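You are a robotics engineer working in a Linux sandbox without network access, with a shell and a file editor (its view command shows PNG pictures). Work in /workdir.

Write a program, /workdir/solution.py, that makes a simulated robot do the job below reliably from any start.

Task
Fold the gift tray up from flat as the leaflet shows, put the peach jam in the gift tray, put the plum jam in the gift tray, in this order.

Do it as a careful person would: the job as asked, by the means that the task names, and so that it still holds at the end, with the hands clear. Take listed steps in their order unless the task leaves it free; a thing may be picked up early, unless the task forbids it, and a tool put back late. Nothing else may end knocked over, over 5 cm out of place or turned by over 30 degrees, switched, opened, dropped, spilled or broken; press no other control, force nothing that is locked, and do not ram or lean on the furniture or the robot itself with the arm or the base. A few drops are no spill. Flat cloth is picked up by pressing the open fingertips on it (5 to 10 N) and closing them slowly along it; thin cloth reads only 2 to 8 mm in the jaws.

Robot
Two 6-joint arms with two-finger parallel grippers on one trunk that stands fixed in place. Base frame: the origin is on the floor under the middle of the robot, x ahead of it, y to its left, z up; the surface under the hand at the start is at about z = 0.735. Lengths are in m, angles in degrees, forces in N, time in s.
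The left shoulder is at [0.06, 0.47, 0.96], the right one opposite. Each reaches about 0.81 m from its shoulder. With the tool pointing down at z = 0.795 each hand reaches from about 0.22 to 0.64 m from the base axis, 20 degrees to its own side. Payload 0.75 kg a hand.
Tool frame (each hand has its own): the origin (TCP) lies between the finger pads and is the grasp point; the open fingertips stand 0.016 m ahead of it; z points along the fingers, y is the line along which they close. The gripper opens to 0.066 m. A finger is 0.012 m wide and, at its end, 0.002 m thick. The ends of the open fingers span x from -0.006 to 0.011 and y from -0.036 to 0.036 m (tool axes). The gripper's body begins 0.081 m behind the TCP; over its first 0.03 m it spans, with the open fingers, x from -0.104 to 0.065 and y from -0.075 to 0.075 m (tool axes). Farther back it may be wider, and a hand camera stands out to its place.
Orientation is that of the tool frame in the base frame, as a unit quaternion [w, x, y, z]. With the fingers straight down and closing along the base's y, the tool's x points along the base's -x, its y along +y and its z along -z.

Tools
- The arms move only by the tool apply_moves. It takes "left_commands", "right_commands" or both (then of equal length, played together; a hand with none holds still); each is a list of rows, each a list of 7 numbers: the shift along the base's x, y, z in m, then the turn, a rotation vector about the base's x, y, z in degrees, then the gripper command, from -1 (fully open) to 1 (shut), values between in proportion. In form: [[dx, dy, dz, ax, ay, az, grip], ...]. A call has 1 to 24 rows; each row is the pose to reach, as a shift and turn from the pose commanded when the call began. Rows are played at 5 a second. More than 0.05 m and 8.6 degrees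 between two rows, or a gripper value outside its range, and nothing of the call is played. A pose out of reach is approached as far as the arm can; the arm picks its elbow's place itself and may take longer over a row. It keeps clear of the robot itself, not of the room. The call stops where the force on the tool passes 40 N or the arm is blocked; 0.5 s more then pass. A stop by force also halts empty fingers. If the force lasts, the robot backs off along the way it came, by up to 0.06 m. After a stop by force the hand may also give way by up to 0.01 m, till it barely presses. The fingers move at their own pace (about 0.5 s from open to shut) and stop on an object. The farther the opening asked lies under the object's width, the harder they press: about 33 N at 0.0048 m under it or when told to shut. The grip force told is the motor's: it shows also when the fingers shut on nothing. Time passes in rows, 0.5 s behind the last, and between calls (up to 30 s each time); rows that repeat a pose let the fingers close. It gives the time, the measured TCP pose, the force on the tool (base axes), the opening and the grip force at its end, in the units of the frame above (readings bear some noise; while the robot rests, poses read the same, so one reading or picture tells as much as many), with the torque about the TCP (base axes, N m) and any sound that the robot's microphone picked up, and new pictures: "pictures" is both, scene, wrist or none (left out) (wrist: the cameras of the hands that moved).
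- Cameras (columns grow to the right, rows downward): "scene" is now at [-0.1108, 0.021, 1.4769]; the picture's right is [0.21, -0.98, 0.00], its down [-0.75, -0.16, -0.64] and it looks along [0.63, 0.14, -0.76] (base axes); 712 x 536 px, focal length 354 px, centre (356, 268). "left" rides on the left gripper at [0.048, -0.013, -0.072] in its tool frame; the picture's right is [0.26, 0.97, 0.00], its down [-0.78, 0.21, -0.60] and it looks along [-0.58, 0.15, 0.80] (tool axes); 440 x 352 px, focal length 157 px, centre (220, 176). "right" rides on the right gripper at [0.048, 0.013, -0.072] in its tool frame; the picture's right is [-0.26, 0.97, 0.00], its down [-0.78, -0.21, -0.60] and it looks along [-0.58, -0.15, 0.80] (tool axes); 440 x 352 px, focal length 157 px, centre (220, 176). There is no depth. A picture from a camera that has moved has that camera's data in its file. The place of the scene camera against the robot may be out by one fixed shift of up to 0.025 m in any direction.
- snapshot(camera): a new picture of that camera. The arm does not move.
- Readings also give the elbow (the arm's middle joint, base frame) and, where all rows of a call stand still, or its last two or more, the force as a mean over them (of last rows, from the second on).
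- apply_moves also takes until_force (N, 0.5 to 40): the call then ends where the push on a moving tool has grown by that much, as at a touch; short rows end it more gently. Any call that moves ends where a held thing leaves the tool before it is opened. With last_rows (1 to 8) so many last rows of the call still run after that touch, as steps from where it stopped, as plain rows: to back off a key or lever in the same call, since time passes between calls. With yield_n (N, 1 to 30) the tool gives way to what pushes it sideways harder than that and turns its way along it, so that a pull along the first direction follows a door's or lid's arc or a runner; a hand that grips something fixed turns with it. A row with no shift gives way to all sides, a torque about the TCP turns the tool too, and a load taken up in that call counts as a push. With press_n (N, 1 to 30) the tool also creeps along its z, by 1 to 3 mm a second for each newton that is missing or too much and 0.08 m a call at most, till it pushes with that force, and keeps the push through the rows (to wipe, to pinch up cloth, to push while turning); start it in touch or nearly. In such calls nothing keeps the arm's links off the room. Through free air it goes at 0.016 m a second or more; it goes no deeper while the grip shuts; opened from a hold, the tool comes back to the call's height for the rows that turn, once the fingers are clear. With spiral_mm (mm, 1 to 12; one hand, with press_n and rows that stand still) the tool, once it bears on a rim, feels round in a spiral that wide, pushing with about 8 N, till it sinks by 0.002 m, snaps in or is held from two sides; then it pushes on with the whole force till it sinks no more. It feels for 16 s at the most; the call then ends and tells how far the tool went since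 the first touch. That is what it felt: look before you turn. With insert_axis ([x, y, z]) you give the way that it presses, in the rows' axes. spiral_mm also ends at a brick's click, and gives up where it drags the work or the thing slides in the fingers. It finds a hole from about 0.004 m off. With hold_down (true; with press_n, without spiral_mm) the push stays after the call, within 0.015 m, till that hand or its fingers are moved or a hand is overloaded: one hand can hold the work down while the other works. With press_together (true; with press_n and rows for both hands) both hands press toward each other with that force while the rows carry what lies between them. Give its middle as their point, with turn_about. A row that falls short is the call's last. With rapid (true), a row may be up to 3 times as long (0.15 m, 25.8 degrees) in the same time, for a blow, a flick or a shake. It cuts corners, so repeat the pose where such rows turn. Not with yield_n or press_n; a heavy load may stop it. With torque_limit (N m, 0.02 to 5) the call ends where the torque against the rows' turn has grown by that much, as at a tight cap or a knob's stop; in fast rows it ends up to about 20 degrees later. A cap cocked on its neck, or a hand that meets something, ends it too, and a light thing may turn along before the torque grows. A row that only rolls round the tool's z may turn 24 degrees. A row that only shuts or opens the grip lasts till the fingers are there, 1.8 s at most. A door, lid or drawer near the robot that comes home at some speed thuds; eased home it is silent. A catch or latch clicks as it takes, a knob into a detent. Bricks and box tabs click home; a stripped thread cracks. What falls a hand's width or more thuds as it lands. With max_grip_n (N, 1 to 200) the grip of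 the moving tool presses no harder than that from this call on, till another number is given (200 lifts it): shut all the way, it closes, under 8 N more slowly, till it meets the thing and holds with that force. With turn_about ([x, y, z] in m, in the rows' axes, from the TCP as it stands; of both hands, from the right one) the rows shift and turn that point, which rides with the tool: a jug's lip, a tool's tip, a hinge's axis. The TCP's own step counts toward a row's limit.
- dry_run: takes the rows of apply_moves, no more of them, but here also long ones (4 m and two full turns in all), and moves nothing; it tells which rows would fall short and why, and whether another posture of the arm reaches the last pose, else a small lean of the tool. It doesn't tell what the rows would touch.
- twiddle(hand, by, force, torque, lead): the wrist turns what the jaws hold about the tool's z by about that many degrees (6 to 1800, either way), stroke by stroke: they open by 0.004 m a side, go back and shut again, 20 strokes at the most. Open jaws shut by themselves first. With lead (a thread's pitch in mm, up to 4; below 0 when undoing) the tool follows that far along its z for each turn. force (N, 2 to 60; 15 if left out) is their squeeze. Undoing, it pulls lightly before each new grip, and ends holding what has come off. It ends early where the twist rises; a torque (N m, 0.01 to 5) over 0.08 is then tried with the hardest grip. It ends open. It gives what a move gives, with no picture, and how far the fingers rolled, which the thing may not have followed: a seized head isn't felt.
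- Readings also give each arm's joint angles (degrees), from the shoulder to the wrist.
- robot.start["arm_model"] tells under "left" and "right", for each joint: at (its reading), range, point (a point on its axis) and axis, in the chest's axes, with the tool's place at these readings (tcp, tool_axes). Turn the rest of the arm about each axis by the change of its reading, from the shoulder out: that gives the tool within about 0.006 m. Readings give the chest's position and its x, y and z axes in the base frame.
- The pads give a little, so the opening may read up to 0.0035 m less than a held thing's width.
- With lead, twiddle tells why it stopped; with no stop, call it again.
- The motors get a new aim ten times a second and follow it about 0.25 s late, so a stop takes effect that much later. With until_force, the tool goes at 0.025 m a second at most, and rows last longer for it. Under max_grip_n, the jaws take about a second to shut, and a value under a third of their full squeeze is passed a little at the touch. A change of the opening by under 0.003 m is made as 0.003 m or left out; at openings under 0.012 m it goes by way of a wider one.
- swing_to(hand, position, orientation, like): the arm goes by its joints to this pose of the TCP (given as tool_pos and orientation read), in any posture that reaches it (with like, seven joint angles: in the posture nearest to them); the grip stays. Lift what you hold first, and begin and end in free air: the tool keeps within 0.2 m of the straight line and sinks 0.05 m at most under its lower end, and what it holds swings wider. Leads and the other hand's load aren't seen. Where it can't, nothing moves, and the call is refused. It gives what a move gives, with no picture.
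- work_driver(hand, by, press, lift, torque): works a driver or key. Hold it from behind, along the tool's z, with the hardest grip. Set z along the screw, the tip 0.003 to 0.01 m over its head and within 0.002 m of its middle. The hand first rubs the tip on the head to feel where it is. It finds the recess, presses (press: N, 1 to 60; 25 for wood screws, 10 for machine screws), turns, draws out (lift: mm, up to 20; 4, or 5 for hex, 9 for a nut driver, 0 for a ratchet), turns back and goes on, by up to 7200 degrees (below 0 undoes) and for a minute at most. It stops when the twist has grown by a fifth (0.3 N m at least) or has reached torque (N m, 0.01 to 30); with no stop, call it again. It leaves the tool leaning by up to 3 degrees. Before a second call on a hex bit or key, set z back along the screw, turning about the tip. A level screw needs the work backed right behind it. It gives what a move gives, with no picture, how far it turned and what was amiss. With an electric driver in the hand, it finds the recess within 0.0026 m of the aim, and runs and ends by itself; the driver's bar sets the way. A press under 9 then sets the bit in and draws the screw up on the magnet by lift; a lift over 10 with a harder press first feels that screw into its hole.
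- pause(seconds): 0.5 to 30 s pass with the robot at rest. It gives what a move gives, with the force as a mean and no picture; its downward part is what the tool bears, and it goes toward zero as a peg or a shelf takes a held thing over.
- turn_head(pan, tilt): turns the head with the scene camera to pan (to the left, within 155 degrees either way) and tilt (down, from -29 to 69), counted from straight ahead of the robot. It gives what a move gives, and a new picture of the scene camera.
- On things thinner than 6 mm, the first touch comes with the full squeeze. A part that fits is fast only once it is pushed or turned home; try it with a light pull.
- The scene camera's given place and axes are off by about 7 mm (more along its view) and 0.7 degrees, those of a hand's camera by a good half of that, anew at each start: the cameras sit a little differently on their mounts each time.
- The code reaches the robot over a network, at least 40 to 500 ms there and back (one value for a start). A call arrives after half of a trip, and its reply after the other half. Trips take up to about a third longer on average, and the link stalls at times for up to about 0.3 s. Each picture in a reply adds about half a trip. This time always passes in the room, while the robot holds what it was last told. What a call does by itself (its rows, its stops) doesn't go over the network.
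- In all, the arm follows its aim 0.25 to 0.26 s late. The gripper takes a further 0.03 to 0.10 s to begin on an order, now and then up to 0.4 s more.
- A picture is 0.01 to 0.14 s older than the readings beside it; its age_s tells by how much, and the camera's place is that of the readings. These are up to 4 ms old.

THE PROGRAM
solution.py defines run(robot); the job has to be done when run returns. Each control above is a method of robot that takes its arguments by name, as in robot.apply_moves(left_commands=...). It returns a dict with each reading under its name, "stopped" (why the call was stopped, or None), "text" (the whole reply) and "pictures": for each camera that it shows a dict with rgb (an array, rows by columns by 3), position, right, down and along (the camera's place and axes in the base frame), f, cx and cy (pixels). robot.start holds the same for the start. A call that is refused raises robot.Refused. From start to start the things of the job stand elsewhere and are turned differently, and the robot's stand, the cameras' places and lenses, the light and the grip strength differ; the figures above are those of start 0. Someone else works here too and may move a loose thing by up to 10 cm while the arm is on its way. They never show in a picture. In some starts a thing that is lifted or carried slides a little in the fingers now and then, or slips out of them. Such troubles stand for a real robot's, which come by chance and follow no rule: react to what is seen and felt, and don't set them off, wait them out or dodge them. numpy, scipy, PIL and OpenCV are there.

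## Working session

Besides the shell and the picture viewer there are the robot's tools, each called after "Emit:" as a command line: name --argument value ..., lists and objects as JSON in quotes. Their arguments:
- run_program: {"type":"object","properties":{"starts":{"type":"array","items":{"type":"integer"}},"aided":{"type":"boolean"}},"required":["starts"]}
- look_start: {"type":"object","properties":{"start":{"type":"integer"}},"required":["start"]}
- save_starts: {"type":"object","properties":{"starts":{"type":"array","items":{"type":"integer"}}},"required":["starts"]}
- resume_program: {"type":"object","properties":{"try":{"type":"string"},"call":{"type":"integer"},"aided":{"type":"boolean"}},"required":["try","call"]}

Start 0 reads:
clock: 0.0
left_tool_pos: [0.4335, 0.374, 1.0672]
left_orientation: [-0.004, 0.0, 1.0, 0.002]
left_wrist_force: [-0.3, -0.4, -0.6]
left_wrist_torque: [-0.02, 0.04, 0.0]
left_gripper_width: 0.066
left_gripper_force: 0.1
left_joint angles: [14.5, 5.5, 0.0, 81.8, -0.1, 93.2, 14.4]
left_elbow: [0.145, 0.4479, 1.253]
right_tool_pos: [0.3499, -0.05, 0.9806]
right_orientation: [-0.004, -0.001, 1.0, -0.006]
right_wrist_force: [0.3, 1.5, 0.0]
right_wrist_torque: [0.0, 0.0, 0.0]
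right_gripper_width: 0.066
right_gripper_force: 0.0
right_joint angles: [55.4, 33.0, 0.0, 56.8, 0.0, 91.1, 55.2]
right_elbow: [0.1811, -0.2939, 1.1789]
chest position: [0.0, 0.0, 0.9599]
chest axes: [[1.0, 0.0, 0.0], [0.0, 1.0, 0.0], [0.0, 0.0, 1.0]]
head pan, tilt: [12.4, 49.9]
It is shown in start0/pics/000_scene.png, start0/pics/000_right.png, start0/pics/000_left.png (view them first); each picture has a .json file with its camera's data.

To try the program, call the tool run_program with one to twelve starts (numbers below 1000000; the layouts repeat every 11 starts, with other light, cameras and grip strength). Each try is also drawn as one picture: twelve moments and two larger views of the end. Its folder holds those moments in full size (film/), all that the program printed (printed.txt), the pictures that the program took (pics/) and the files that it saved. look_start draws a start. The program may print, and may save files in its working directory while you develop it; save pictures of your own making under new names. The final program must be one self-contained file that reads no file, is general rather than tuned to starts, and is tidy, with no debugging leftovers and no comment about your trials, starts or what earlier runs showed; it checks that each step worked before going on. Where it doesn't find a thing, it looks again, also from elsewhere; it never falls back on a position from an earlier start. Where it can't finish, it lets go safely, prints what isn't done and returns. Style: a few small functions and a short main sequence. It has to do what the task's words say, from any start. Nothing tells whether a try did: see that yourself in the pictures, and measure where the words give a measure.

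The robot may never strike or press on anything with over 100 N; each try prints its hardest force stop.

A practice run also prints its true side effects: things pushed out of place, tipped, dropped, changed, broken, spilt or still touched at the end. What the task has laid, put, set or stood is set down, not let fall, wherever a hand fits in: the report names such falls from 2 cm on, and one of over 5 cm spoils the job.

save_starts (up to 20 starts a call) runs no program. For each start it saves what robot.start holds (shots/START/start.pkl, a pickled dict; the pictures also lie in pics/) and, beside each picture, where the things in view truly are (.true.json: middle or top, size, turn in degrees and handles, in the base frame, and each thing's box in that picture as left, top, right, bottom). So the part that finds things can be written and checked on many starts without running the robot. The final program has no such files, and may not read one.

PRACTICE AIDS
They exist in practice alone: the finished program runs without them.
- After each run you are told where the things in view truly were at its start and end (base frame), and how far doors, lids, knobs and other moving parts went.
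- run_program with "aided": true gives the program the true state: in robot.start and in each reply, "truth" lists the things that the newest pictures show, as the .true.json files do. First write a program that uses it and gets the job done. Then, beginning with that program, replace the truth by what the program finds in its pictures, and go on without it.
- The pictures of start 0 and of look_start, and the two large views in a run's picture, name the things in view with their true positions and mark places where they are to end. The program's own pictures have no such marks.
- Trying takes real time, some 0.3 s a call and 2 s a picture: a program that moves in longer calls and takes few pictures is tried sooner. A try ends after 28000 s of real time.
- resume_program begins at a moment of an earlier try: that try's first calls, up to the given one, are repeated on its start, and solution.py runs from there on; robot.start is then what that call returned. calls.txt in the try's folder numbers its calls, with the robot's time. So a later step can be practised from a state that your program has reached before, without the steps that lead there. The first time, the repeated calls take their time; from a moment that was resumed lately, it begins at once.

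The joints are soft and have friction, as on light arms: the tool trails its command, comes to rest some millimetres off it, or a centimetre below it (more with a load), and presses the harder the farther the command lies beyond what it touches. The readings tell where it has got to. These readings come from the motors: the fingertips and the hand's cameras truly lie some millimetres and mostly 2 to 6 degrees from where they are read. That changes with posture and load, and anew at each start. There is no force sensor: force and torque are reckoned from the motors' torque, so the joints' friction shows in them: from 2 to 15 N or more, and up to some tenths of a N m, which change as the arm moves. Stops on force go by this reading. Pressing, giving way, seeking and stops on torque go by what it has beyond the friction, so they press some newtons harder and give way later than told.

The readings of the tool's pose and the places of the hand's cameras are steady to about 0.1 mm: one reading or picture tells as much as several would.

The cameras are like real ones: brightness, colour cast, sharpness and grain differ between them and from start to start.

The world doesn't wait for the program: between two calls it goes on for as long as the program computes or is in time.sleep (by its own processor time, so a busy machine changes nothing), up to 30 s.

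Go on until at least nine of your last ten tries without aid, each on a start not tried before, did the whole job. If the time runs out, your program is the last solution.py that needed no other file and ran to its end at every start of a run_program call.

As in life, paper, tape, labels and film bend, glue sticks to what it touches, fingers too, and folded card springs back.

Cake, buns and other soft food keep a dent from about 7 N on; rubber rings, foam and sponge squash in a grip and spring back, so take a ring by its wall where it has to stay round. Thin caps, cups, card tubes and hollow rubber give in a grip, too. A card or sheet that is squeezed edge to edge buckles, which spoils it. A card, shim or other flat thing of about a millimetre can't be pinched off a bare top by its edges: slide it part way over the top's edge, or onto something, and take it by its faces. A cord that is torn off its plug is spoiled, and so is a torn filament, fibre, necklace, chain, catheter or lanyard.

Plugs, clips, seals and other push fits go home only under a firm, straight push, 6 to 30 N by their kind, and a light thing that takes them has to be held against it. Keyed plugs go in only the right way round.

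```bash
cd /workdir; ls -laR . | head -50; for f in start0/pics/*.json; do echo $f; cat $f; echo; done; nproc; free -g; python3 -V
```

```text
.:
total 16
drwxr-xr-x  4 agent agent 4096 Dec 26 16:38 .
drwxr-xr-x 22 root  root  4096 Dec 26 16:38 ..
drwxr-xr-x  2 agent agent 4096 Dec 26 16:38 pics
drwxr-xr-x  3 agent agent 4096 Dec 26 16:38 start0

./pics:
total 8
drwxr-xr-x 2 agent agent 4096 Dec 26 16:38 .
drwxr-xr-x 4 agent agent 4096 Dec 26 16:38 ..

./start0:
total 12
drwxr-xr-x 3 agent agent 4096 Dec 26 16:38 .
drwxr-xr-x 4 agent agent 4096 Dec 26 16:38 ..
drwxr-xr-x 2 agent agent 4096 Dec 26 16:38 pics

./start0/pics:
total 1132
drwxr-xr-x 2 agent agent   4096 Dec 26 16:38 .
drwxr-xr-x 3 agent agent   4096 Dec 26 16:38 ..
-rw-r--r-- 1 agent agent    198 Jan  1  1970 000_left.json
-rw-r--r-- 1 agent agent 240466 Jan  1  1970 000_left.png
-rw-r--r-- 1 agent agent    200 Jan  1  1970 000_right.json
-rw-r--r-- 1 agent agent 265962 Jan  1  1970 000_right.png
-rw-r--r-- 1 agent agent    198 Jan  1  1970 000_scene.json
-rw-r--r-- 1 agent agent 629593 Jan  1  1970 000_scene.png
start0/pics/000_left.json
{"position": [0.3864, 0.3608, 1.1395], "right": [-0.2558, 0.9667, 0.0044], "down": [0.7807, 0.2039, 0.5907], "along": [0.5701, 0.1545, -0.8069], "f": 156.8, "cx": 220.0, "cy": 176.0, "age_s": 0.019}
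start0/pics/000_right.json
{"position": [0.302, -0.0362, 1.0531], "right": [0.2541, 0.9671, -0.0148], "down": [0.7803, -0.1959, 0.5939], "along": [0.5714, -0.1624, -0.8043], "f": 156.8, "cx": 220.0, "cy": 176.0, "age_s": 0.039}
start0/pics/000_scene.json
{"position": [-0.1108, 0.021, 1.4769], "right": [0.2139, -0.9769, 0.0], "down": [-0.7468, -0.1635, -0.6446], "along": [0.6297, 0.1379, -0.7645], "f": 354.1, "cx": 356.0, "cy": 268.0, "age_s": 0.045}
2
               total        used        free      shared  buff/cache   available
Mem:               3           0           3           0           0           3
Swap:              0           0           0
Python 3.13.15
```

View /workdir/start0/pics/000_scene.png

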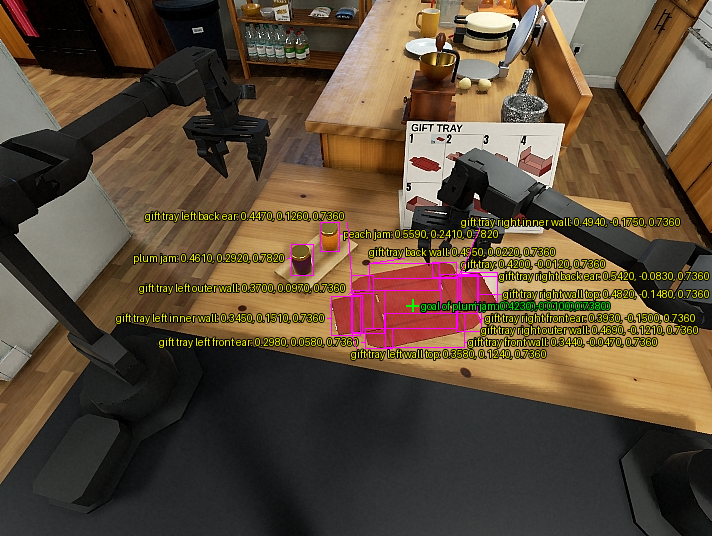

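View /workdir/start0/pics/000_right.png

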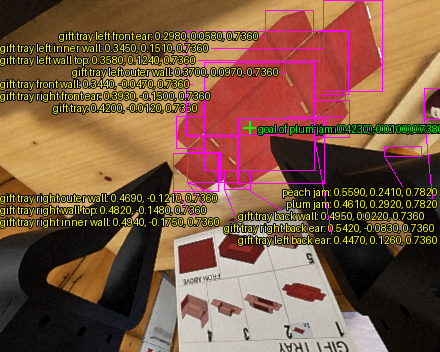

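View /workdir/start0/pics/000_left.png

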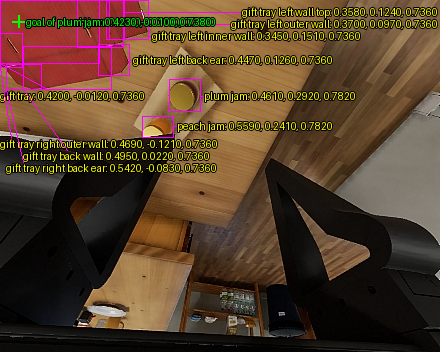

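Emit:
save_starts --starts '[0,1,2,3,4,5,6,7,8,9,10,11,12,13,14,15,16,17,18,19]'

```text
shots/0: start.pkl, pics/000_scene.true.json, pics/000_right.true.json, pics/000_left.true.json
shots/1: start.pkl, pics/000_scene.true.json, pics/000_right.true.json, pics/000_left.true.json
shots/2: start.pkl, pics/000_scene.true.json, pics/000_right.true.json, pics/000_left.true.json
shots/3: start.pkl, pics/000_scene.true.json, pics/000_right.true.json, pics/000_left.true.json
shots/4: start.pkl, pics/000_scene.true.json, pics/000_right.true.json, pics/000_left.true.json
shots/5: start.pkl, pics/000_scene.true.json, pics/000_right.true.json, pics/000_left.true.json
shots/6: start.pkl, pics/000_scene.true.json, pics/000_right.true.json, pics/000_left.true.json
shots/7: start.pkl, pics/000_scene.true.json, pics/000_right.true.json, pics/000_left.true.json
shots/8: start.pkl, pics/000_scene.true.json, pics/000_right.true.json, pics/000_left.true.json
shots/9: start.pkl, pics/000_scene.true.json, pics/000_right.true.json, pics/000_left.true.json
shots/10: start.pkl, pics/000_scene.true.json, pics/000_right.true.json, pics/000_left.true.json
shots/11: start.pkl, pics/000_scene.true.json, pics/000_right.true.json, pics/000_left.true.json
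shots/12: start.pkl, pics/000_scene.true.json, pics/000_right.true.json, pics/000_left.true.json
shots/13: start.pkl, pics/000_scene.true.json, pics/000_right.true.json, pics/000_left.true.json
shots/14: start.pkl, pics/000_scene.true.json, pics/000_right.true.json, pics/000_left.true.json
shots/15: start.pkl, pics/000_scene.true.json, pics/000_right.true.json, pics/000_left.true.json
shots/16: start.pkl, pics/000_scene.true.json, pics/000_right.true.json, pics/000_left.true.json
shots/17: start.pkl, pics/000_scene.true.json, pics/000_right.true.json, pics/000_left.true.json
shots/18: start.pkl, pics/000_scene.true.json, pics/000_right.true.json, pics/000_left.true.json
shots/19: start.pkl, pics/000_scene.true.json, pics/000_right.true.json, pics/000_left.true.json
```

```bash
cd /workdir; ls -R shots/0; cat shots/0/pics/000_scene.true.json; python3 -c "
import pickle
d=pickle.load(open('shots/0/start.pkl','rb'))
for k,v in d.items():
    if k=='pictures':
        for c,p in v.items(): print(c,{a:(b if a!='rgb' else b.shape) for a,b in p.items()})
    else: print(k,':',v)
"; pip list 2>/dev/null
```

```text
shots/0:
pics
start.pkl

shots/0/pics:
000_left.json
000_left.png
000_left.true.json
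000_right.json
000_right.png
000_right.true.json
000_scene.json
000_scene.png
000_scene.true.json
{"time_s": 0.0, "things": [{"name": "gift tray", "centre": [0.42, -0.012, 0.736], "size": [0.186, 0.113, 0.003], "yaw": -66.0, "tilt": 0, "foot_top_z": [0.735, 0.738], "box": [373, 278, 457, 328]}, {"name": "peach jam", "centre": [0.559, 0.241, 0.782], "size": [0.05, 0.05, 0.071], "yaw": 71.0, "tilt": 0, "foot_top_z": [0.747, 0.818], "box": [320, 222, 339, 251]}, {"name": "gift tray inside", "top": [0.423, -0.01, 0.738], "size": [0.142, 0.086], "yaw": -66.0}, {"name": "plum jam", "centre": [0.461, 0.292, 0.782], "size": [0.05, 0.05, 0.071], "yaw": 51.0, "tilt": 0, "foot_top_z": [0.747, 0.818], "box": [291, 244, 313, 275]}, {"name": "gift tray front wall", "centre": [0.344, -0.047, 0.736], "moves": "turns", "axis": [-0.41, 0.91, 0.0], "pivot": [0.368, -0.035, 0.736], "now": -0.0, "shut_open": [90.0, 0.0], "box": [385, 313, 464, 347]}, {"name": "gift tray right front ear", "centre": [0.393, -0.15, 0.736], "handles": [[0.405, -0.167, 0.736]], "moves": "turns", "axis": [-0.91, -0.41, 0.0], "pivot": [0.381, -0.129, 0.736], "now": -0.0, "shut_open": [90.0, 0.0], "box": [456, 310, 481, 331]}, {"name": "gift tray left front ear", "centre": [0.298, 0.058, 0.736], "handles": [[0.293, 0.078, 0.736]], "moves": "turns", "axis": [0.91, 0.41, 0.0], "pivot": [0.306, 0.035, 0.736], "now": -0.0, "shut_open": [90.0, 0.0], "box": [365, 328, 392, 348]}, {"name": "gift tray right outer wall", "centre": [0.469, -0.121, 0.736], "moves": "turns", "axis": [-0.91, -0.41, 0.0], "pivot": [0.458, -0.097, 0.736], "now": 0.0, "shut_open": [90.0, 0.0], "box": [440, 274, 477, 313]}, {"name": "gift tray left outer wall", "centre": [0.37, 0.097, 0.736], "moves": "turns", "axis": [0.91, 0.41, 0.0], "pivot": [0.381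, 0.073, 0.736], "now": 0.0, "shut_open": [90.0, 0.0], "box": [352, 290, 384, 333]}, {"name": "gift tray right wall top", "centre": [0.482, -0.148, 0.736], "moves": "turns", "axis": [-0.91, -0.41, 0.0], "pivot": [0.48, -0.145, 0.736], "now": -0.0, "shut_open": [90.0, 0.0], "box": [459, 275, 478, 308]}, {"name": "gift tray back wall", "centre": [0.495, 0.022, 0.736], "moves": "turns", "axis": [0.41, -0.91, 0.0], "pivot": [0.471, 0.011, 0.736], "now": -0.0, "shut_open": [90.0, 0.0], "box": [369, 263, 439, 290]}, {"name": "gift tray left wall top", "centre": [0.358, 0.124, 0.736], "moves": "turns", "axis": [0.91, 0.41, 0.0], "pivot": [0.359, 0.121, 0.736], "now": -0.0, "shut_open": [90.0, 0.0], "box": [351, 295, 362, 332]}, {"name": "gift tray right inner wall", "centre": [0.494, -0.175, 0.736], "handles": [[0.501, -0.192, 0.736]], "moves": "turns", "axis": [-0.91, -0.41, 0.0], "pivot": [0.483, -0.151, 0.736], "now": -0.0, "shut_open": [90.0, 0.0], "box": [461, 272, 497, 308]}, {"name": "gift tray right back ear", "centre": [0.542, -0.083, 0.736], "handles": [[0.546, -0.102, 0.736]], "moves": "turns", "axis": [-0.91, -0.41, 0.0], "pivot": [0.533, -0.059, 0.736], "now": -0.0, "shut_open": [90.0, 0.0], "box": [432, 262, 456, 277]}, {"name": "gift tray left back ear", "centre": [0.447, 0.126, 0.736], "handles": [[0.435, 0.142, 0.736]], "moves": "turns", "axis": [0.91, 0.41, 0.0], "pivot": [0.459, 0.104, 0.736], "now": 0.0, "shut_open": [90.0, 0.0], "box": [351, 275, 373, 293]}, {"name": "gift tray left inner wall", "centre": [0.345, 0.151, 0.736], "handles": [[0.338, 0.168, 0.736]], "moves": "turns", "axis": [0.91, 0.41, 0.0], "pivot": [0.356, 0.127, 0.736], "now": -0.0, "shut_open": [90.0, 0.0], "box": [331, 296, 360, 335]}]}stopped : None
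text : clock: 0.0
left_tool_pos: [0.4335, 0.374, 1.0672]
left_orientation: [-0.004, 0.0, 1.0, 0.002]
left_wrist_force: [-0.3, -0.4, -0.6]
left_wrist_torque: [-0.02, 0.04, 0.0]
left_gripper_width: 0.066
left_gripper_force: 0.1
left_joint angles: [14.5, 5.5, 0.0, 81.8, -0.1, 93.2, 14.4]
left_elbow: [0.145, 0.4479, 1.253]
right_tool_pos: [0.3499, -0.05, 0.9806]
right_orientation: [-0.004, -0.001, 1.0, -0.006]
right_wrist_force: [0.3, 1.5, 0.0]
right_wrist_torque: [0.0, 0.0, 0.0]
right_gripper_width: 0.066
right_gripper_force: 0.0
right_joint angles: [55.4, 33.0, 0.0, 56.8, 0.0, 91.1, 55.2]
right_elbow: [0.1811, -0.2939, 1.1789]
chest position: [0.0, 0.0, 0.9599]
chest axes: [[1.0, 0.0, 0.0], [0.0, 1.0, 0.0], [0.0, 0.0, 1.0]]
head pan, tilt: [12.4, 49.9]
clock : 0.0
left_tool_pos : [0.4335, 0.374, 1.0672]
left_orientation : [-0.004, 0.0, 1.0, 0.002]
left_wrist_force : [-0.3, -0.4, -0.6]
left_wrist_torque : [-0.02, 0.04, 0.0]
left_gripper_width : 0.066
left_gripper_force : 0.1
left_joint angles : [14.5, 5.5, 0.0, 81.8, -0.1, 93.2, 14.4]
left_elbow : [0.145, 0.4479, 1.253]
right_tool_pos : [0.3499, -0.05, 0.9806]
right_orientation : [-0.004, -0.001, 1.0, -0.006]
right_wrist_force : [0.3, 1.5, 0.0]
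right_wrist_torque : [0.0, 0.0, 0.0]
right_gripper_width : 0.066
right_gripper_force : 0.0
right_joint angles : [55.4, 33.0, 0.0, 56.8, 0.0, 91.1, 55.2]
right_elbow : [0.1811, -0.2939, 1.1789]
chest position : [0.0, 0.0, 0.9599]
chest axes : [[1.0, 0.0, 0.0], [0.0, 1.0, 0.0], [0.0, 0.0, 1.0]]
head pan, tilt : [12.4, 49.9]
scene {'position': array([-0.1108,  0.021 ,  1.4769]), 'right': array([ 0.2139, -0.9769,  0.    ]), 'down': array([-0.7468, -0.1635, -0.6446]), 'along': array([ 0.6297,  0.1379, -0.7645]), 'f': 354.1, 'cx': 356.0, 'cy': 268.0, 'age_s': 0.045, 'rgb': (536, 712, 3)}
right {'position': array([ 0.302 , -0.0362,  1.0531]), 'right': array([ 0.2541,  0.9671, -0.0148]), 'down': array([ 0.7803, -0.1959,  0.5939]), 'along': array([ 0.5714, -0.1624, -0.8043]), 'f': 156.8, 'cx': 220.0, 'cy': 176.0, 'age_s': 0.039, 'rgb': (352, 440, 3)}
left {'position': array([0.3864, 0.3608, 1.1395]), 'right': array([-0.2558,  0.9667,  0.0044]), 'down': array([0.7807, 0.2039, 0.5907]), 'along': array([ 0.5701,  0.1545, -0.8069]), 'f': 156.8, 'cx': 220.0, 'cy': 176.0, 'age_s': 0.019, 'rgb': (352, 440, 3)}
arm_model : {'left': {'at': [14.47, 5.48, 0.0, 81.85, -0.06, 93.25, 14.42], 'range': [[-175.0, 175.0], [-104.0, 70.0], [0.0, 0.0], [2.0, 178.0], [-175.0, 175.0], [-105.0, 126.0], [-175.0, 175.0]], 'point': [[0.06, 0.47, -0.048], [0.06, 0.47, 0.0], [0.06, 0.47, 0.0], [0.1451, 0.448, 0.2929], [0.3386, 0.3981, 0.3023], [0.4353, 0.3732, 0.3069], [0.4343, 0.3735, 0.2022]], 'axis': [[0.0, 0.0, -1.0], [0.2498, 0.9683, 0.0], [0.0, 0.0, 0.0], [0.2498, 0.9683, 0.0], [-0.9672, 0.2496, -0.0466], [0.2498, 0.9683, 0.001], [0.0095, -0.0035, 0.9999]], 'slides': [False, False, False, False, False, False, False], 'tcp': [0.4335, 0.3739, 0.1072], 'tool_axes': [[-1.0, 0.0, 0.0087], [0.0, 1.0, 0.0035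], [-0.0087, 0.0035, -1.0]]}, 'right': {'at': [55.4, 32.99, 0.0, 56.8, -0.03, 91.06, 55.24], 'range': [[-175.0, 175.0], [-104.0, 70.0], [0.0, 0.0], [2.0, 178.0], [-175.0, 175.0], [-105.0, 126.0], [-175.0, 175.0]], 'point': [[0.06, -0.47, -0.0481], [0.06, -0.47, 0.0], [0.06, -0.47, 0.0], [0.1811, -0.2944, 0.2192], [0.2947, -0.1298, 0.2199], [0.3515, -0.0475, 0.2203], [0.3506, -0.0488, 0.1155]], 'axis': [[0.0, 0.0, 1.0], [-0.8232, 0.5678, 0.0], [0.0, 0.0, 0.0], [-0.8232, 0.5678, 0.0], [0.5678, 0.8232, 0.0036], [-0.8232, 0.5678, -0.0005], [-0.008, -0.0125, -0.9999]], 'slides': [False, False, False, False, False, False, False], 'tcp': [0.3499, -0.05, 0.0205], 'tool_axes': [[-1.0, -0.002, 0.0072], [-0.0021, 0.9999, -0.0125], [-0.0072, -0.0125, -0.9999]]}}
```

View /workdir/shots/0/pics/000_scene.png

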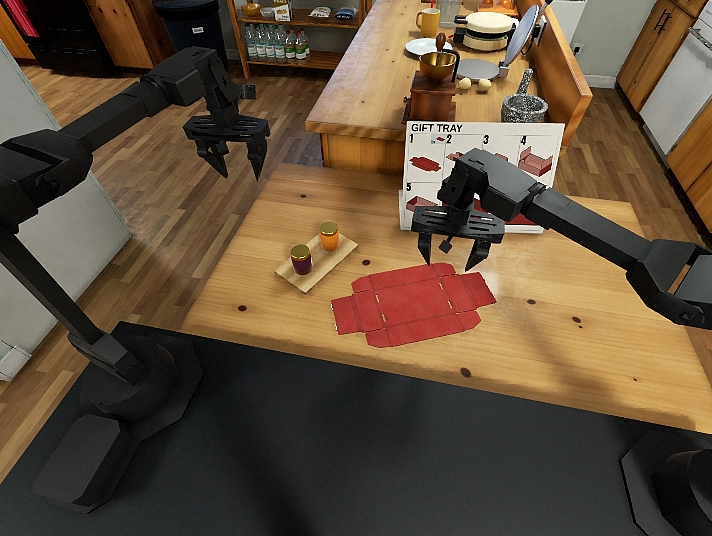

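```bash
cd /workdir; cat > /tmp/m.py <<'E'
import json,pickle
from PIL import Image
ims=[Image.open(f'shots/{i}/pics/000_scene.png') for i in range(12)]
for k in range(3):
    M=Image.new('RGB',(712*2,536*2))
    for j in range(4):
        M.paste(ims[k*4+j],((j%2)*712,(j//2)*536))
    M.save(f'/tmp/m{k}.png')
for i in range(20):
    t=json.load(open(f'shots/{i}/pics/000_scene.true.json'))['things']
    d=pickle.load(open(f'shots/{i}/start.pkl','rb'))
    print(i,'L',d['left_tool_pos'],'R',d['right_tool_pos'],d['chest position'],d['head pan, tilt'],d['arm_model']['left']['point'][1], d['pictures']['scene']['position'],d['pictures']['scene']['f'],d['pictures']['left']['f'])
    for x in t:
        if x['name'] in('gift tray','peach jam','plum jam','gift tray inside') or 'gift tray' not in x['name']:
            print('    ',x['name'],x.get('centre',x.get('top')),x.get('size'),x.get('yaw'),x.get('foot_top_z'))
E
python3 /tmp/m.py
```

```text
0 L [0.4335, 0.374, 1.0672] R [0.3499, -0.05, 0.9806] [0.0, 0.0, 0.9599] [12.4, 49.9] [0.06, 0.47, 0.0] [-0.1108  0.021   1.4769] 354.1 156.8
     gift tray [0.42, -0.012, 0.736] [0.186, 0.113, 0.003] -66.0 [0.735, 0.738]
     peach jam [0.559, 0.241, 0.782] [0.05, 0.05, 0.071] 71.0 [0.747, 0.818]
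     gift tray inside [0.423, -0.01, 0.738] [0.142, 0.086] -66.0 None
     plum jam [0.461, 0.292, 0.782] [0.05, 0.05, 0.071] 51.0 [0.747, 0.818]
1 L [0.3529, 0.2244, 1.0531] R [0.3324, -0.123, 1.0504] [0.0001, -0.0, 0.9599] [-6.9, 50.1] [0.06, 0.47, 0.0] [-0.1095 -0.0118  1.4765] 300.1 156.8
     gift tray [0.464, -0.081, 0.736] [0.186, 0.113, 0.003] -64.0 [0.735, 0.738]
     peach jam [0.624, 0.245, 0.782] [0.05, 0.05, 0.071] 102.0 [0.747, 0.818]
     gift tray inside [0.468, -0.08, 0.738] [0.142, 0.086] -64.0 None
     plum jam [0.515, 0.237, 0.782] [0.05, 0.05, 0.071] 82.0 [0.747, 0.818]
     small jam board [0.569, 0.241, 0.741] [0.12, 0.22, 0.012] 94.0 [0.735, 0.747]
2 L [0.4335, 0.2645, 1.0029] R [0.2691, -0.1074, 1.062] [-0.0, 0.0001, 0.96] [17.2, 44.7] [0.06, 0.47, 0.0] [-0.1066  0.031   1.4861] 278.5 156.8
     gift tray [0.418, -0.121, 0.736] [0.186, 0.113, 0.003] 35.0 [0.735, 0.738]
     peach jam [0.396, 0.23, 0.782] [0.05, 0.05, 0.071] -37.0 [0.747, 0.818]
     gift tray inside [0.416, -0.118, 0.738] [0.142, 0.086] 35.0 None
     plum jam [0.475, 0.308, 0.782] [0.05, 0.05, 0.071] -57.0 [0.747, 0.818]
     small jam board [0.436, 0.269, 0.741] [0.12, 0.22, 0.012] -45.0 [0.735, 0.747]
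3 L [0.3875, 0.2634, 1.0405] R [0.3374, -0.108, 1.0207] [-0.0001, 0.0001, 0.9599] [0.4, 49.9] [0.06, 0.47, 0.0] [-1.0860e-01  6.0000e-04  1.4769e+00] 277.0 156.8
     gift tray [0.482, -0.06, 0.736] [0.186, 0.113, 0.003] -79.0 [0.735, 0.738]
     peach jam [0.546, 0.294, 0.782] [0.05, 0.05, 0.071] 128.0 [0.747, 0.818]
     gift tray inside [0.486, -0.059, 0.738] [0.142, 0.086] -79.0 None
     plum jam [0.451, 0.239, 0.782] [0.05, 0.05, 0.071] 108.0 [0.747, 0.818]
     small jam board [0.499, 0.266, 0.741] [0.12, 0.22, 0.012] 120.0 [0.735, 0.747]
4 L [0.3555, 0.2209, 1.0696] R [0.3447, -0.0793, 0.9949] [0.0001, -0.0, 0.9599] [8.2, 52.8] [0.06, 0.47, 0.0] [-0.1136  0.0134  1.4719] 293.2 156.8
     gift tray [0.496, -0.041, 0.736] [0.186, 0.113, 0.003] -59.0 [0.735, 0.738]
     peach jam [0.385, 0.29, 0.782] [0.05, 0.05, 0.071] -121.0 [0.747, 0.818]
     gift tray inside [0.5, -0.039, 0.738] [0.142, 0.086] -59.0 None
     plum jam [0.47, 0.22, 0.782] [0.05, 0.05, 0.071] -141.0 [0.747, 0.818]
     small jam board [0.428, 0.255, 0.741] [0.12, 0.22, 0.012] -129.0 [0.735, 0.747]
5 L [0.319, 0.7226, 0.9607] R [0.3305, -0.1274, 1.0425] [0.0001, -0.0001, 0.9601] [3.6, 44.3] [0.06, 0.47, 0.0] [-0.1016  0.0066  1.4868] 365.2 156.8
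     gift tray [0.441, -0.145, 0.736] [0.186, 0.113, 0.003] 56.0 [0.735, 0.738]
     peach jam [0.42, 0.238, 0.782] [0.05, 0.05, 0.071] -74.0 [0.747, 0.818]
     gift tray inside [0.438, -0.143, 0.738] [0.142, 0.086] 56.0 None
     plum jam [0.529, 0.253, 0.782] [0.05, 0.05, 0.071] -94.0 [0.747, 0.818]
6 L [0.3439, 0.2387, 1.0129] R [0.345, -0.0785, 1.0061] [0.0001, -0.0002, 0.9598] [-10.4, 58.0] [0.06, 0.47, 0.0] [-0.122  -0.0156  1.4638] 300.2 156.8
     gift tray [0.468, -0.049, 0.736] [0.186, 0.113, 0.003] 126.0 [0.735, 0.738]
     peach jam [0.601, 0.229, 0.782] [0.05, 0.05, 0.071] 91.0 [0.747, 0.818]
     gift tray inside [0.465, -0.052, 0.738] [0.142, 0.086] 126.0 None
     plum jam [0.492, 0.242, 0.782] [0.05, 0.05, 0.071] 71.0 [0.747, 0.818]
     small jam board [0.546, 0.236, 0.741] [0.12, 0.22, 0.012] 83.0 [0.735, 0.747]
7 L [0.3632, 0.2077, 1.0136] R [0.3484, -0.0594, 0.9711] [0.0, -0.0001, 0.9601] [2.3, 46.3] [0.06, 0.47, 0.0] [-0.1039  0.0042  1.4832] 331.2 156.8
     gift tray [0.42, -0.04, 0.736] [0.186, 0.113, 0.003] 162.0 [0.735, 0.738]
     peach jam [0.447, 0.326, 0.782] [0.05, 0.05, 0.071] -121.0 [0.747, 0.818]
     gift tray inside [0.419, -0.044, 0.738] [0.142, 0.086] 162.0 None
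     plum jam [0.532, 0.256, 0.782] [0.05, 0.05, 0.071] -141.0 [0.747, 0.818]
     small jam board [0.49, 0.291, 0.741] [0.12, 0.22, 0.012] -129.0 [0.735, 0.747]
8 L [0.3413, 0.2415, 1.0091] R [0.3482, -0.0628, 0.9724] [-0.0002, -0.0001, 0.96] [17.5, 56.0] [0.06, 0.47, 0.0] [-0.1215  0.0271  1.467 ] 306.0 156.8
     gift tray [0.451, -0.083, 0.736] [0.186, 0.113, 0.003] 97.0 [0.735, 0.738]
     peach jam [0.389, 0.352, 0.782] [0.05, 0.05, 0.071] -138.0 [0.747, 0.818]
     gift tray inside [0.447, -0.084, 0.738] [0.142, 0.086] 97.0 None
     plum jam [0.451, 0.261, 0.782] [0.05, 0.05, 0.071] -158.0 [0.747, 0.818]
     small jam board [0.42, 0.306, 0.741] [0.12, 0.22, 0.012] -146.0 [0.735, 0.747]
9 L [0.4363, 0.2484, 0.9868] R [0.371, -0.1924, 0.9756] [-0.0002, -0.0001, 0.9602] [-1.4, 54.0] [0.06, 0.47, 0.0] [-0.1145 -0.0022  1.47  ] 306.6 156.8
     gift tray [0.451, -0.143, 0.736] [0.186, 0.113, 0.003] -86.0 [0.735, 0.738]
     peach jam [0.42, 0.232, 0.782] [0.05, 0.05, 0.071] -79.0 [0.747, 0.818]
     gift tray inside [0.455, -0.143, 0.738] [0.142, 0.086] -86.0 None
     plum jam [0.529, 0.239, 0.782] [0.05, 0.05, 0.071] -99.0 [0.747, 0.818]
     small jam board [0.475, 0.235, 0.741] [0.12, 0.22, 0.012] -87.0 [0.735, 0.747]
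10 L [0.3417, 0.2415, 1.0347] R [0.2852, -0.0535, 1.0663] [-0.0, 0.0001, 0.96] [12.0, 50.9] [0.06, 0.47, 0.0] [-0.1121  0.0201  1.4752] 355.8 156.8
     gift tray [0.462, -0.069, 0.736] [0.186, 0.113, 0.003] -54.0 [0.735, 0.738]
     peach jam [0.392, 0.224, 0.782] [0.05, 0.05, 0.071] -37.0 [0.747, 0.818]
     gift tray inside [0.465, -0.067, 0.738] [0.142, 0.086] -54.0 None
     plum jam [0.469, 0.303, 0.782] [0.05, 0.05, 0.071] -57.0 [0.747, 0.818]
     small jam board [0.431, 0.263, 0.741] [0.12, 0.22, 0.012] -45.0 [0.735, 0.747]
11 L [0.307, 0.177, 1.0617] R [0.3704, -0.6529, 0.9317] [-0.0, -0.0001, 0.96] [9.5, 46.9] [0.06, 0.47, 0.0] [-0.106   0.0169  1.4822] 339.1 156.8
     gift tray [0.42, -0.012, 0.736] [0.186, 0.113, 0.003] -66.0 [0.735, 0.738]
     peach jam [0.559, 0.241, 0.782] [0.05, 0.05, 0.071] 71.0 [0.747, 0.818]
     gift tray inside [0.423, -0.01, 0.738] [0.142, 0.086] -66.0 None
     plum jam [0.461, 0.292, 0.782] [0.05, 0.05, 0.071] 51.0 [0.747, 0.818]
     small jam board [0.51, 0.267, 0.741] [0.12, 0.22, 0.012] 63.0 [0.735, 0.747]
12 L [0.3568, 0.2181, 1.0681] R [0.3253, -0.1405, 1.0183] [-0.0, -0.0002, 0.96] [15.9, 44.1] [0.06, 0.47, 0.0] [-0.1052  0.029   1.4872] 324.0 156.8
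     gift tray [0.464, -0.081, 0.736] [0.186, 0.113, 0.003] -64.0 [0.735, 0.738]
     peach jam [0.624, 0.245, 0.782] [0.05, 0.05, 0.071] 102.0 [0.747, 0.818]
     gift tray inside [0.468, -0.08, 0.738] [0.142, 0.086] -64.0 None
     plum jam [0.515, 0.237, 0.782] [0.05, 0.05, 0.071] 82.0 [0.747, 0.818]
13 L [0.36, 0.2137, 1.0132] R [0.3398, -0.0987, 0.9953] [0.0, 0.0001, 0.9601] [-4.0, 50.8] [0.06, 0.47, 0.0] [-0.11   -0.0069  1.4753] 369.5 156.8
     gift tray [0.418, -0.121, 0.736] [0.186, 0.113, 0.003] 35.0 [0.735, 0.738]
     peach jam [0.396, 0.23, 0.782] [0.05, 0.05, 0.071] -37.0 [0.747, 0.818]
     gift tray inside [0.416, -0.118, 0.738] [0.142, 0.086] 35.0 None
     plum jam [0.475, 0.308, 0.782] [0.05, 0.05, 0.071] -57.0 [0.747, 0.818]
     small jam board [0.436, 0.269, 0.741] [0.12, 0.22, 0.012] -45.0 [0.735, 0.747]
14 L [0.3051, 0.1802, 1.0722] R [0.2797, -0.0764, 1.0489] [-0.0, -0.0001, 0.9599] [2.0, 50.2] [0.06, 0.47, 0.0] [-0.109   0.0034  1.4763] 322.1 156.8
     gift tray [0.482, -0.06, 0.736] [0.186, 0.113, 0.003] -79.0 [0.735, 0.738]
     peach jam [0.546, 0.294, 0.782] [0.05, 0.05, 0.071] 128.0 [0.747, 0.818]
     gift tray inside [0.486, -0.059, 0.738] [0.142, 0.086] -79.0 None
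     plum jam [0.451, 0.239, 0.782] [0.05, 0.05, 0.071] 108.0 [0.747, 0.818]
     small jam board [0.499, 0.266, 0.741] [0.12, 0.22, 0.012] 120.0 [0.735, 0.747]
15 L [0.3583, 0.2784, 0.9758] R [0.3401, -0.0975, 0.987] [0.0001, -0.0002, 0.96] [14.1, 50.7] [0.06, 0.47, 0.0] [-0.1126  0.0236  1.4755] 301.6 156.8
     gift tray [0.496, -0.041, 0.736] [0.186, 0.113, 0.003] -59.0 [0.735, 0.738]
     peach jam [0.385, 0.29, 0.782] [0.05, 0.05, 0.071] -121.0 [0.747, 0.818]
     gift tray inside [0.5, -0.039, 0.738] [0.142, 0.086] -59.0 None
     plum jam [0.47, 0.22, 0.782] [0.05, 0.05, 0.071] -141.0 [0.747, 0.818]
     small jam board [0.428, 0.255, 0.741] [0.12, 0.22, 0.012] -129.0 [0.735, 0.747]
16 L [0.3196, 0.7237, 1.006] R [0.3309, -0.1262, 1.0345] [0.0001, -0.0001, 0.96] [-6.2, 44.3] [0.06, 0.47, 0.0] [-0.102  -0.0115  1.4869] 265.7 156.8
     gift tray [0.441, -0.145, 0.736] [0.186, 0.113, 0.003] 56.0 [0.735, 0.738]
     peach jam [0.42, 0.238, 0.782] [0.05, 0.05, 0.071] -74.0 [0.747, 0.818]
     gift tray inside [0.438, -0.143, 0.738] [0.142, 0.086] 56.0 None
     plum jam [0.529, 0.253, 0.782] [0.05, 0.05, 0.071] -94.0 [0.747, 0.818]
17 L [0.4558, 0.2737, 0.9908] R [0.3378, -0.1061, 1.0106] [-0.0001, 0.0, 0.96] [8.5, 43.6] [0.06, 0.47, 0.0] [-0.1018  0.0158  1.4882] 270.8 156.8
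     gift tray [0.468, -0.049, 0.736] [0.186, 0.113, 0.003] 126.0 [0.735, 0.738]
     peach jam [0.601, 0.229, 0.782] [0.05, 0.05, 0.071] 91.0 [0.747, 0.818]
     gift tray inside [0.465, -0.052, 0.738] [0.142, 0.086] 126.0 None
     plum jam [0.492, 0.242, 0.782] [0.05, 0.05, 0.071] 71.0 [0.747, 0.818]
     small jam board [0.546, 0.236, 0.741] [0.12, 0.22, 0.012] 83.0 [0.735, 0.747]
18 L [0.3442, 0.2381, 1.0472] R [0.2877, -0.0339, 1.0376] [0.0, -0.0002, 0.9601] [9.1, 53.7] [0.06, 0.47, 0.0] [-0.1151  0.0148  1.4707] 339.5 156.8
     gift tray [0.42, -0.04, 0.736] [0.186, 0.113, 0.003] 162.0 [0.735, 0.738]
     peach jam [0.447, 0.326, 0.782] [0.05, 0.05, 0.071] -121.0 [0.747, 0.818]
     gift tray inside [0.419, -0.044, 0.738] [0.142, 0.086] 162.0 None
     plum jam [0.532, 0.256, 0.782] [0.05, 0.05, 0.071] -141.0 [0.747, 0.818]
     small jam board [0.49, 0.291, 0.741] [0.12, 0.22, 0.012] -129.0 [0.735, 0.747]
19 L [0.3591, 0.2142, 0.9926] R [0.3455, -0.0765, 1.0061] [0.0002, 0.0001, 0.9601] [-2.4, 44.6] [0.06, 0.47, 0.0] [-0.1019 -0.0043  1.4863] 340.1 156.8
     gift tray [0.451, -0.083, 0.736] [0.186, 0.113, 0.003] 97.0 [0.735, 0.738]
     peach jam [0.389, 0.352, 0.782] [0.05, 0.05, 0.071] -138.0 [0.747, 0.818]
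     gift tray inside [0.447, -0.084, 0.738] [0.142, 0.086] 97.0 None
     plum jam [0.451, 0.261, 0.782] [0.05, 0.05, 0.071] -158.0 [0.747, 0.818]
     small jam board [0.42, 0.306, 0.741] [0.12, 0.22, 0.012] -146.0 [0.735, 0.747]
```

View /tmp/m0.png

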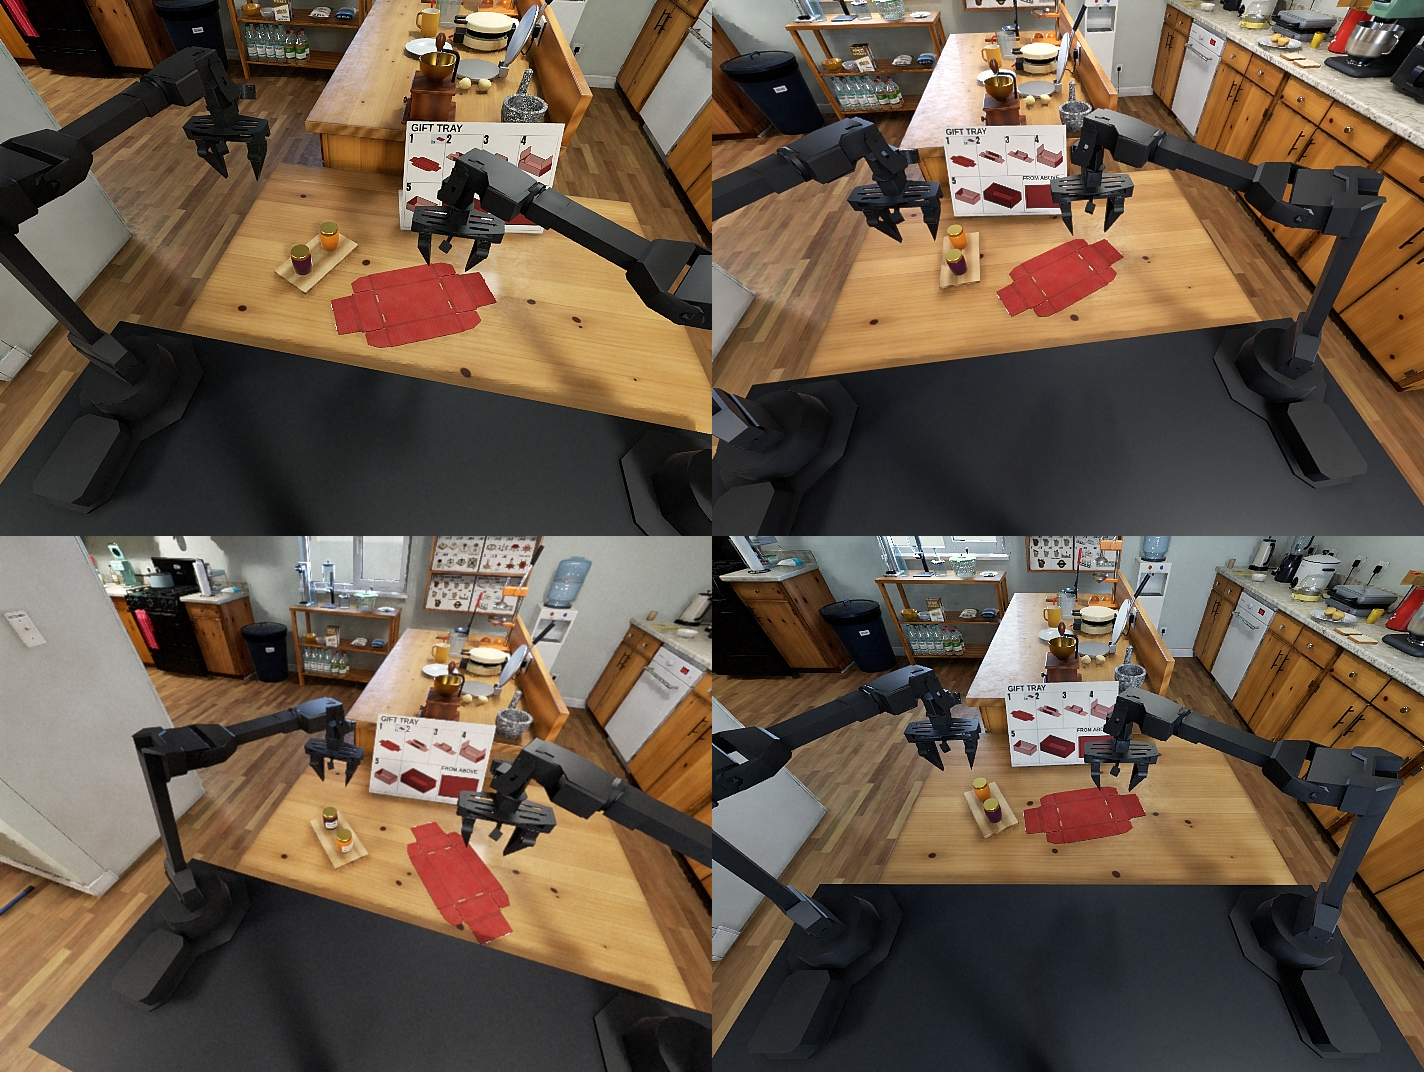

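View /tmp/m1.png

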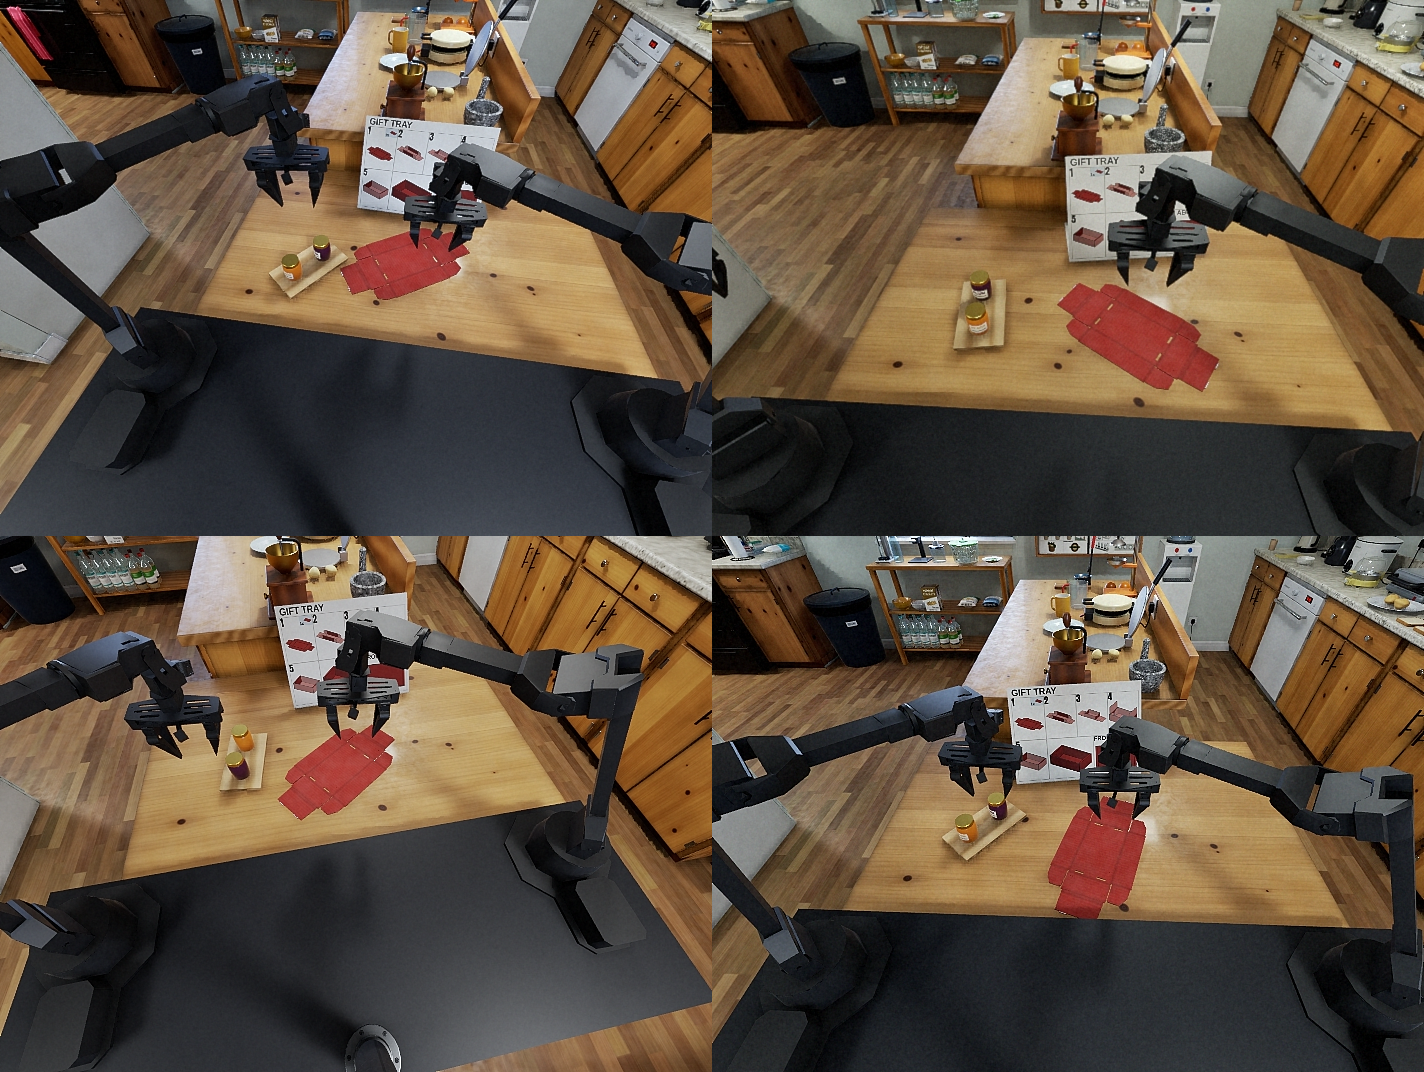

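View /tmp/m2.png

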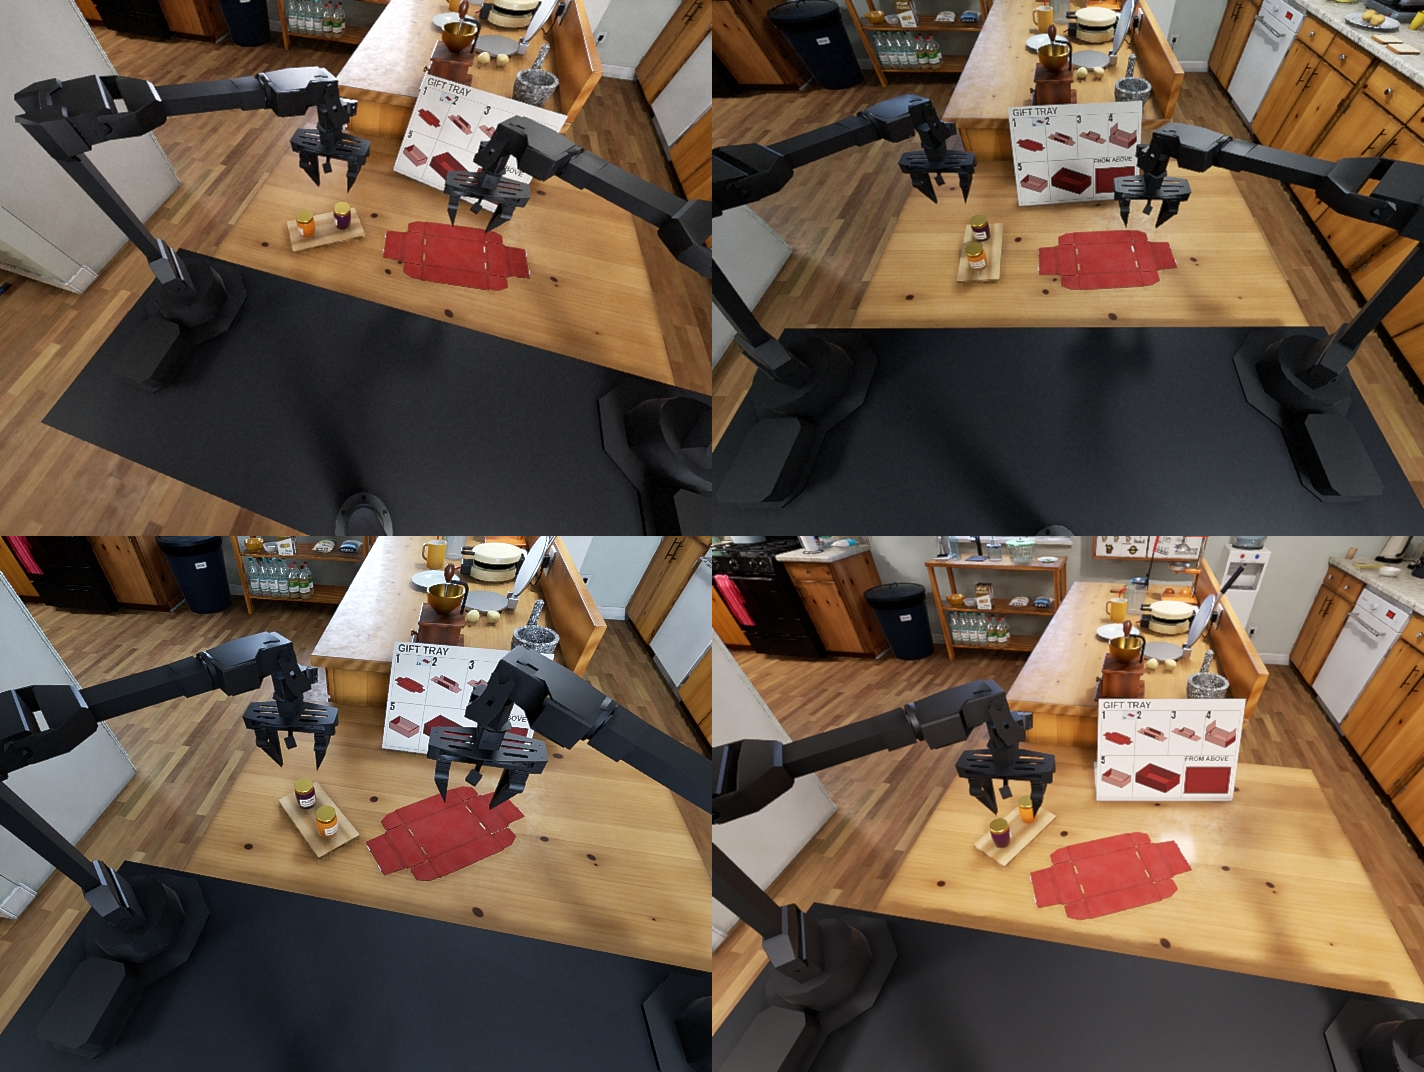

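```bash
cd /workdir; cat > solution.py <<'E'
import numpy as np, json
from scipy.spatial.transform import Rotation as Rot
from PIL import Image

def quat_R(q): return Rot.from_quat([q[1],q[2],q[3],q[0]]).as_matrix()
def R_quat(R):
    x,y,z,w=Rot.from_matrix(R).as_quat(); return [w,x,y,z]
DOWN=np.array([[-1,0,0],[0,1,0],[0,0,-1.]])
def rz(a): return Rot.from_euler('z',a,degrees=True).as_matrix()
def ry(a): return Rot.from_euler('y',a,degrees=True).as_matrix()
def rx(a): return Rot.from_euler('x',a,degrees=True).as_matrix()
def run(robot):
    cmd={h:(np.array(robot.start[h+'_tool_pos']),quat_R(robot.start[h+'_orientation'])) for h in('left','right')}
    def go(h,p,R,g=-1,pictures=None,**k):
        p0,R0=cmd[h]; d=np.array(p)-p0; rv=Rot.from_matrix(R@R0.T).as_rotvec(degrees=True)
        n=int(max(2,np.ceil(np.linalg.norm(d)/0.03),np.ceil(np.linalg.norm(rv)/7)))
        rows=[[*(d*(i+1)/n),*(rv*(i+1)/n),g] for i in range(n)]
        rows=[[float(v) for v in r] for r in rows]
        if pictures: k['pictures']=pictures
        r=robot.apply_moves(**{h+'_commands':rows},**k)
        cmd[h]=(np.array(p,float),R)
        print(p); print(r['text']); print([k for k in r])
        return r
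    go('left',[0.35,0.45,1.05],DOWN)
    go('right',[0.60,-0.08,0.92],ry(-25)@DOWN,pictures='both')
    go('right',[0.62,-0.14,0.88],ry(-35)@DOWN,pictures='wrist')
    go('right',[0.62,-0.0,0.88],ry(-35)@DOWN,pictures='wrist')
    go('right',[0.40,-0.03,0.90],ry(36)@DOWN,pictures='wrist')
    go('right',[0.42,-0.10,0.80],ry(20)@DOWN,pictures='wrist')
    r=go('right',[0.42,-0.10,0.80],ry(20)@DOWN,g=1,pictures='both')
    print(r.get('truth'))
E
```

```text
(no output)
```

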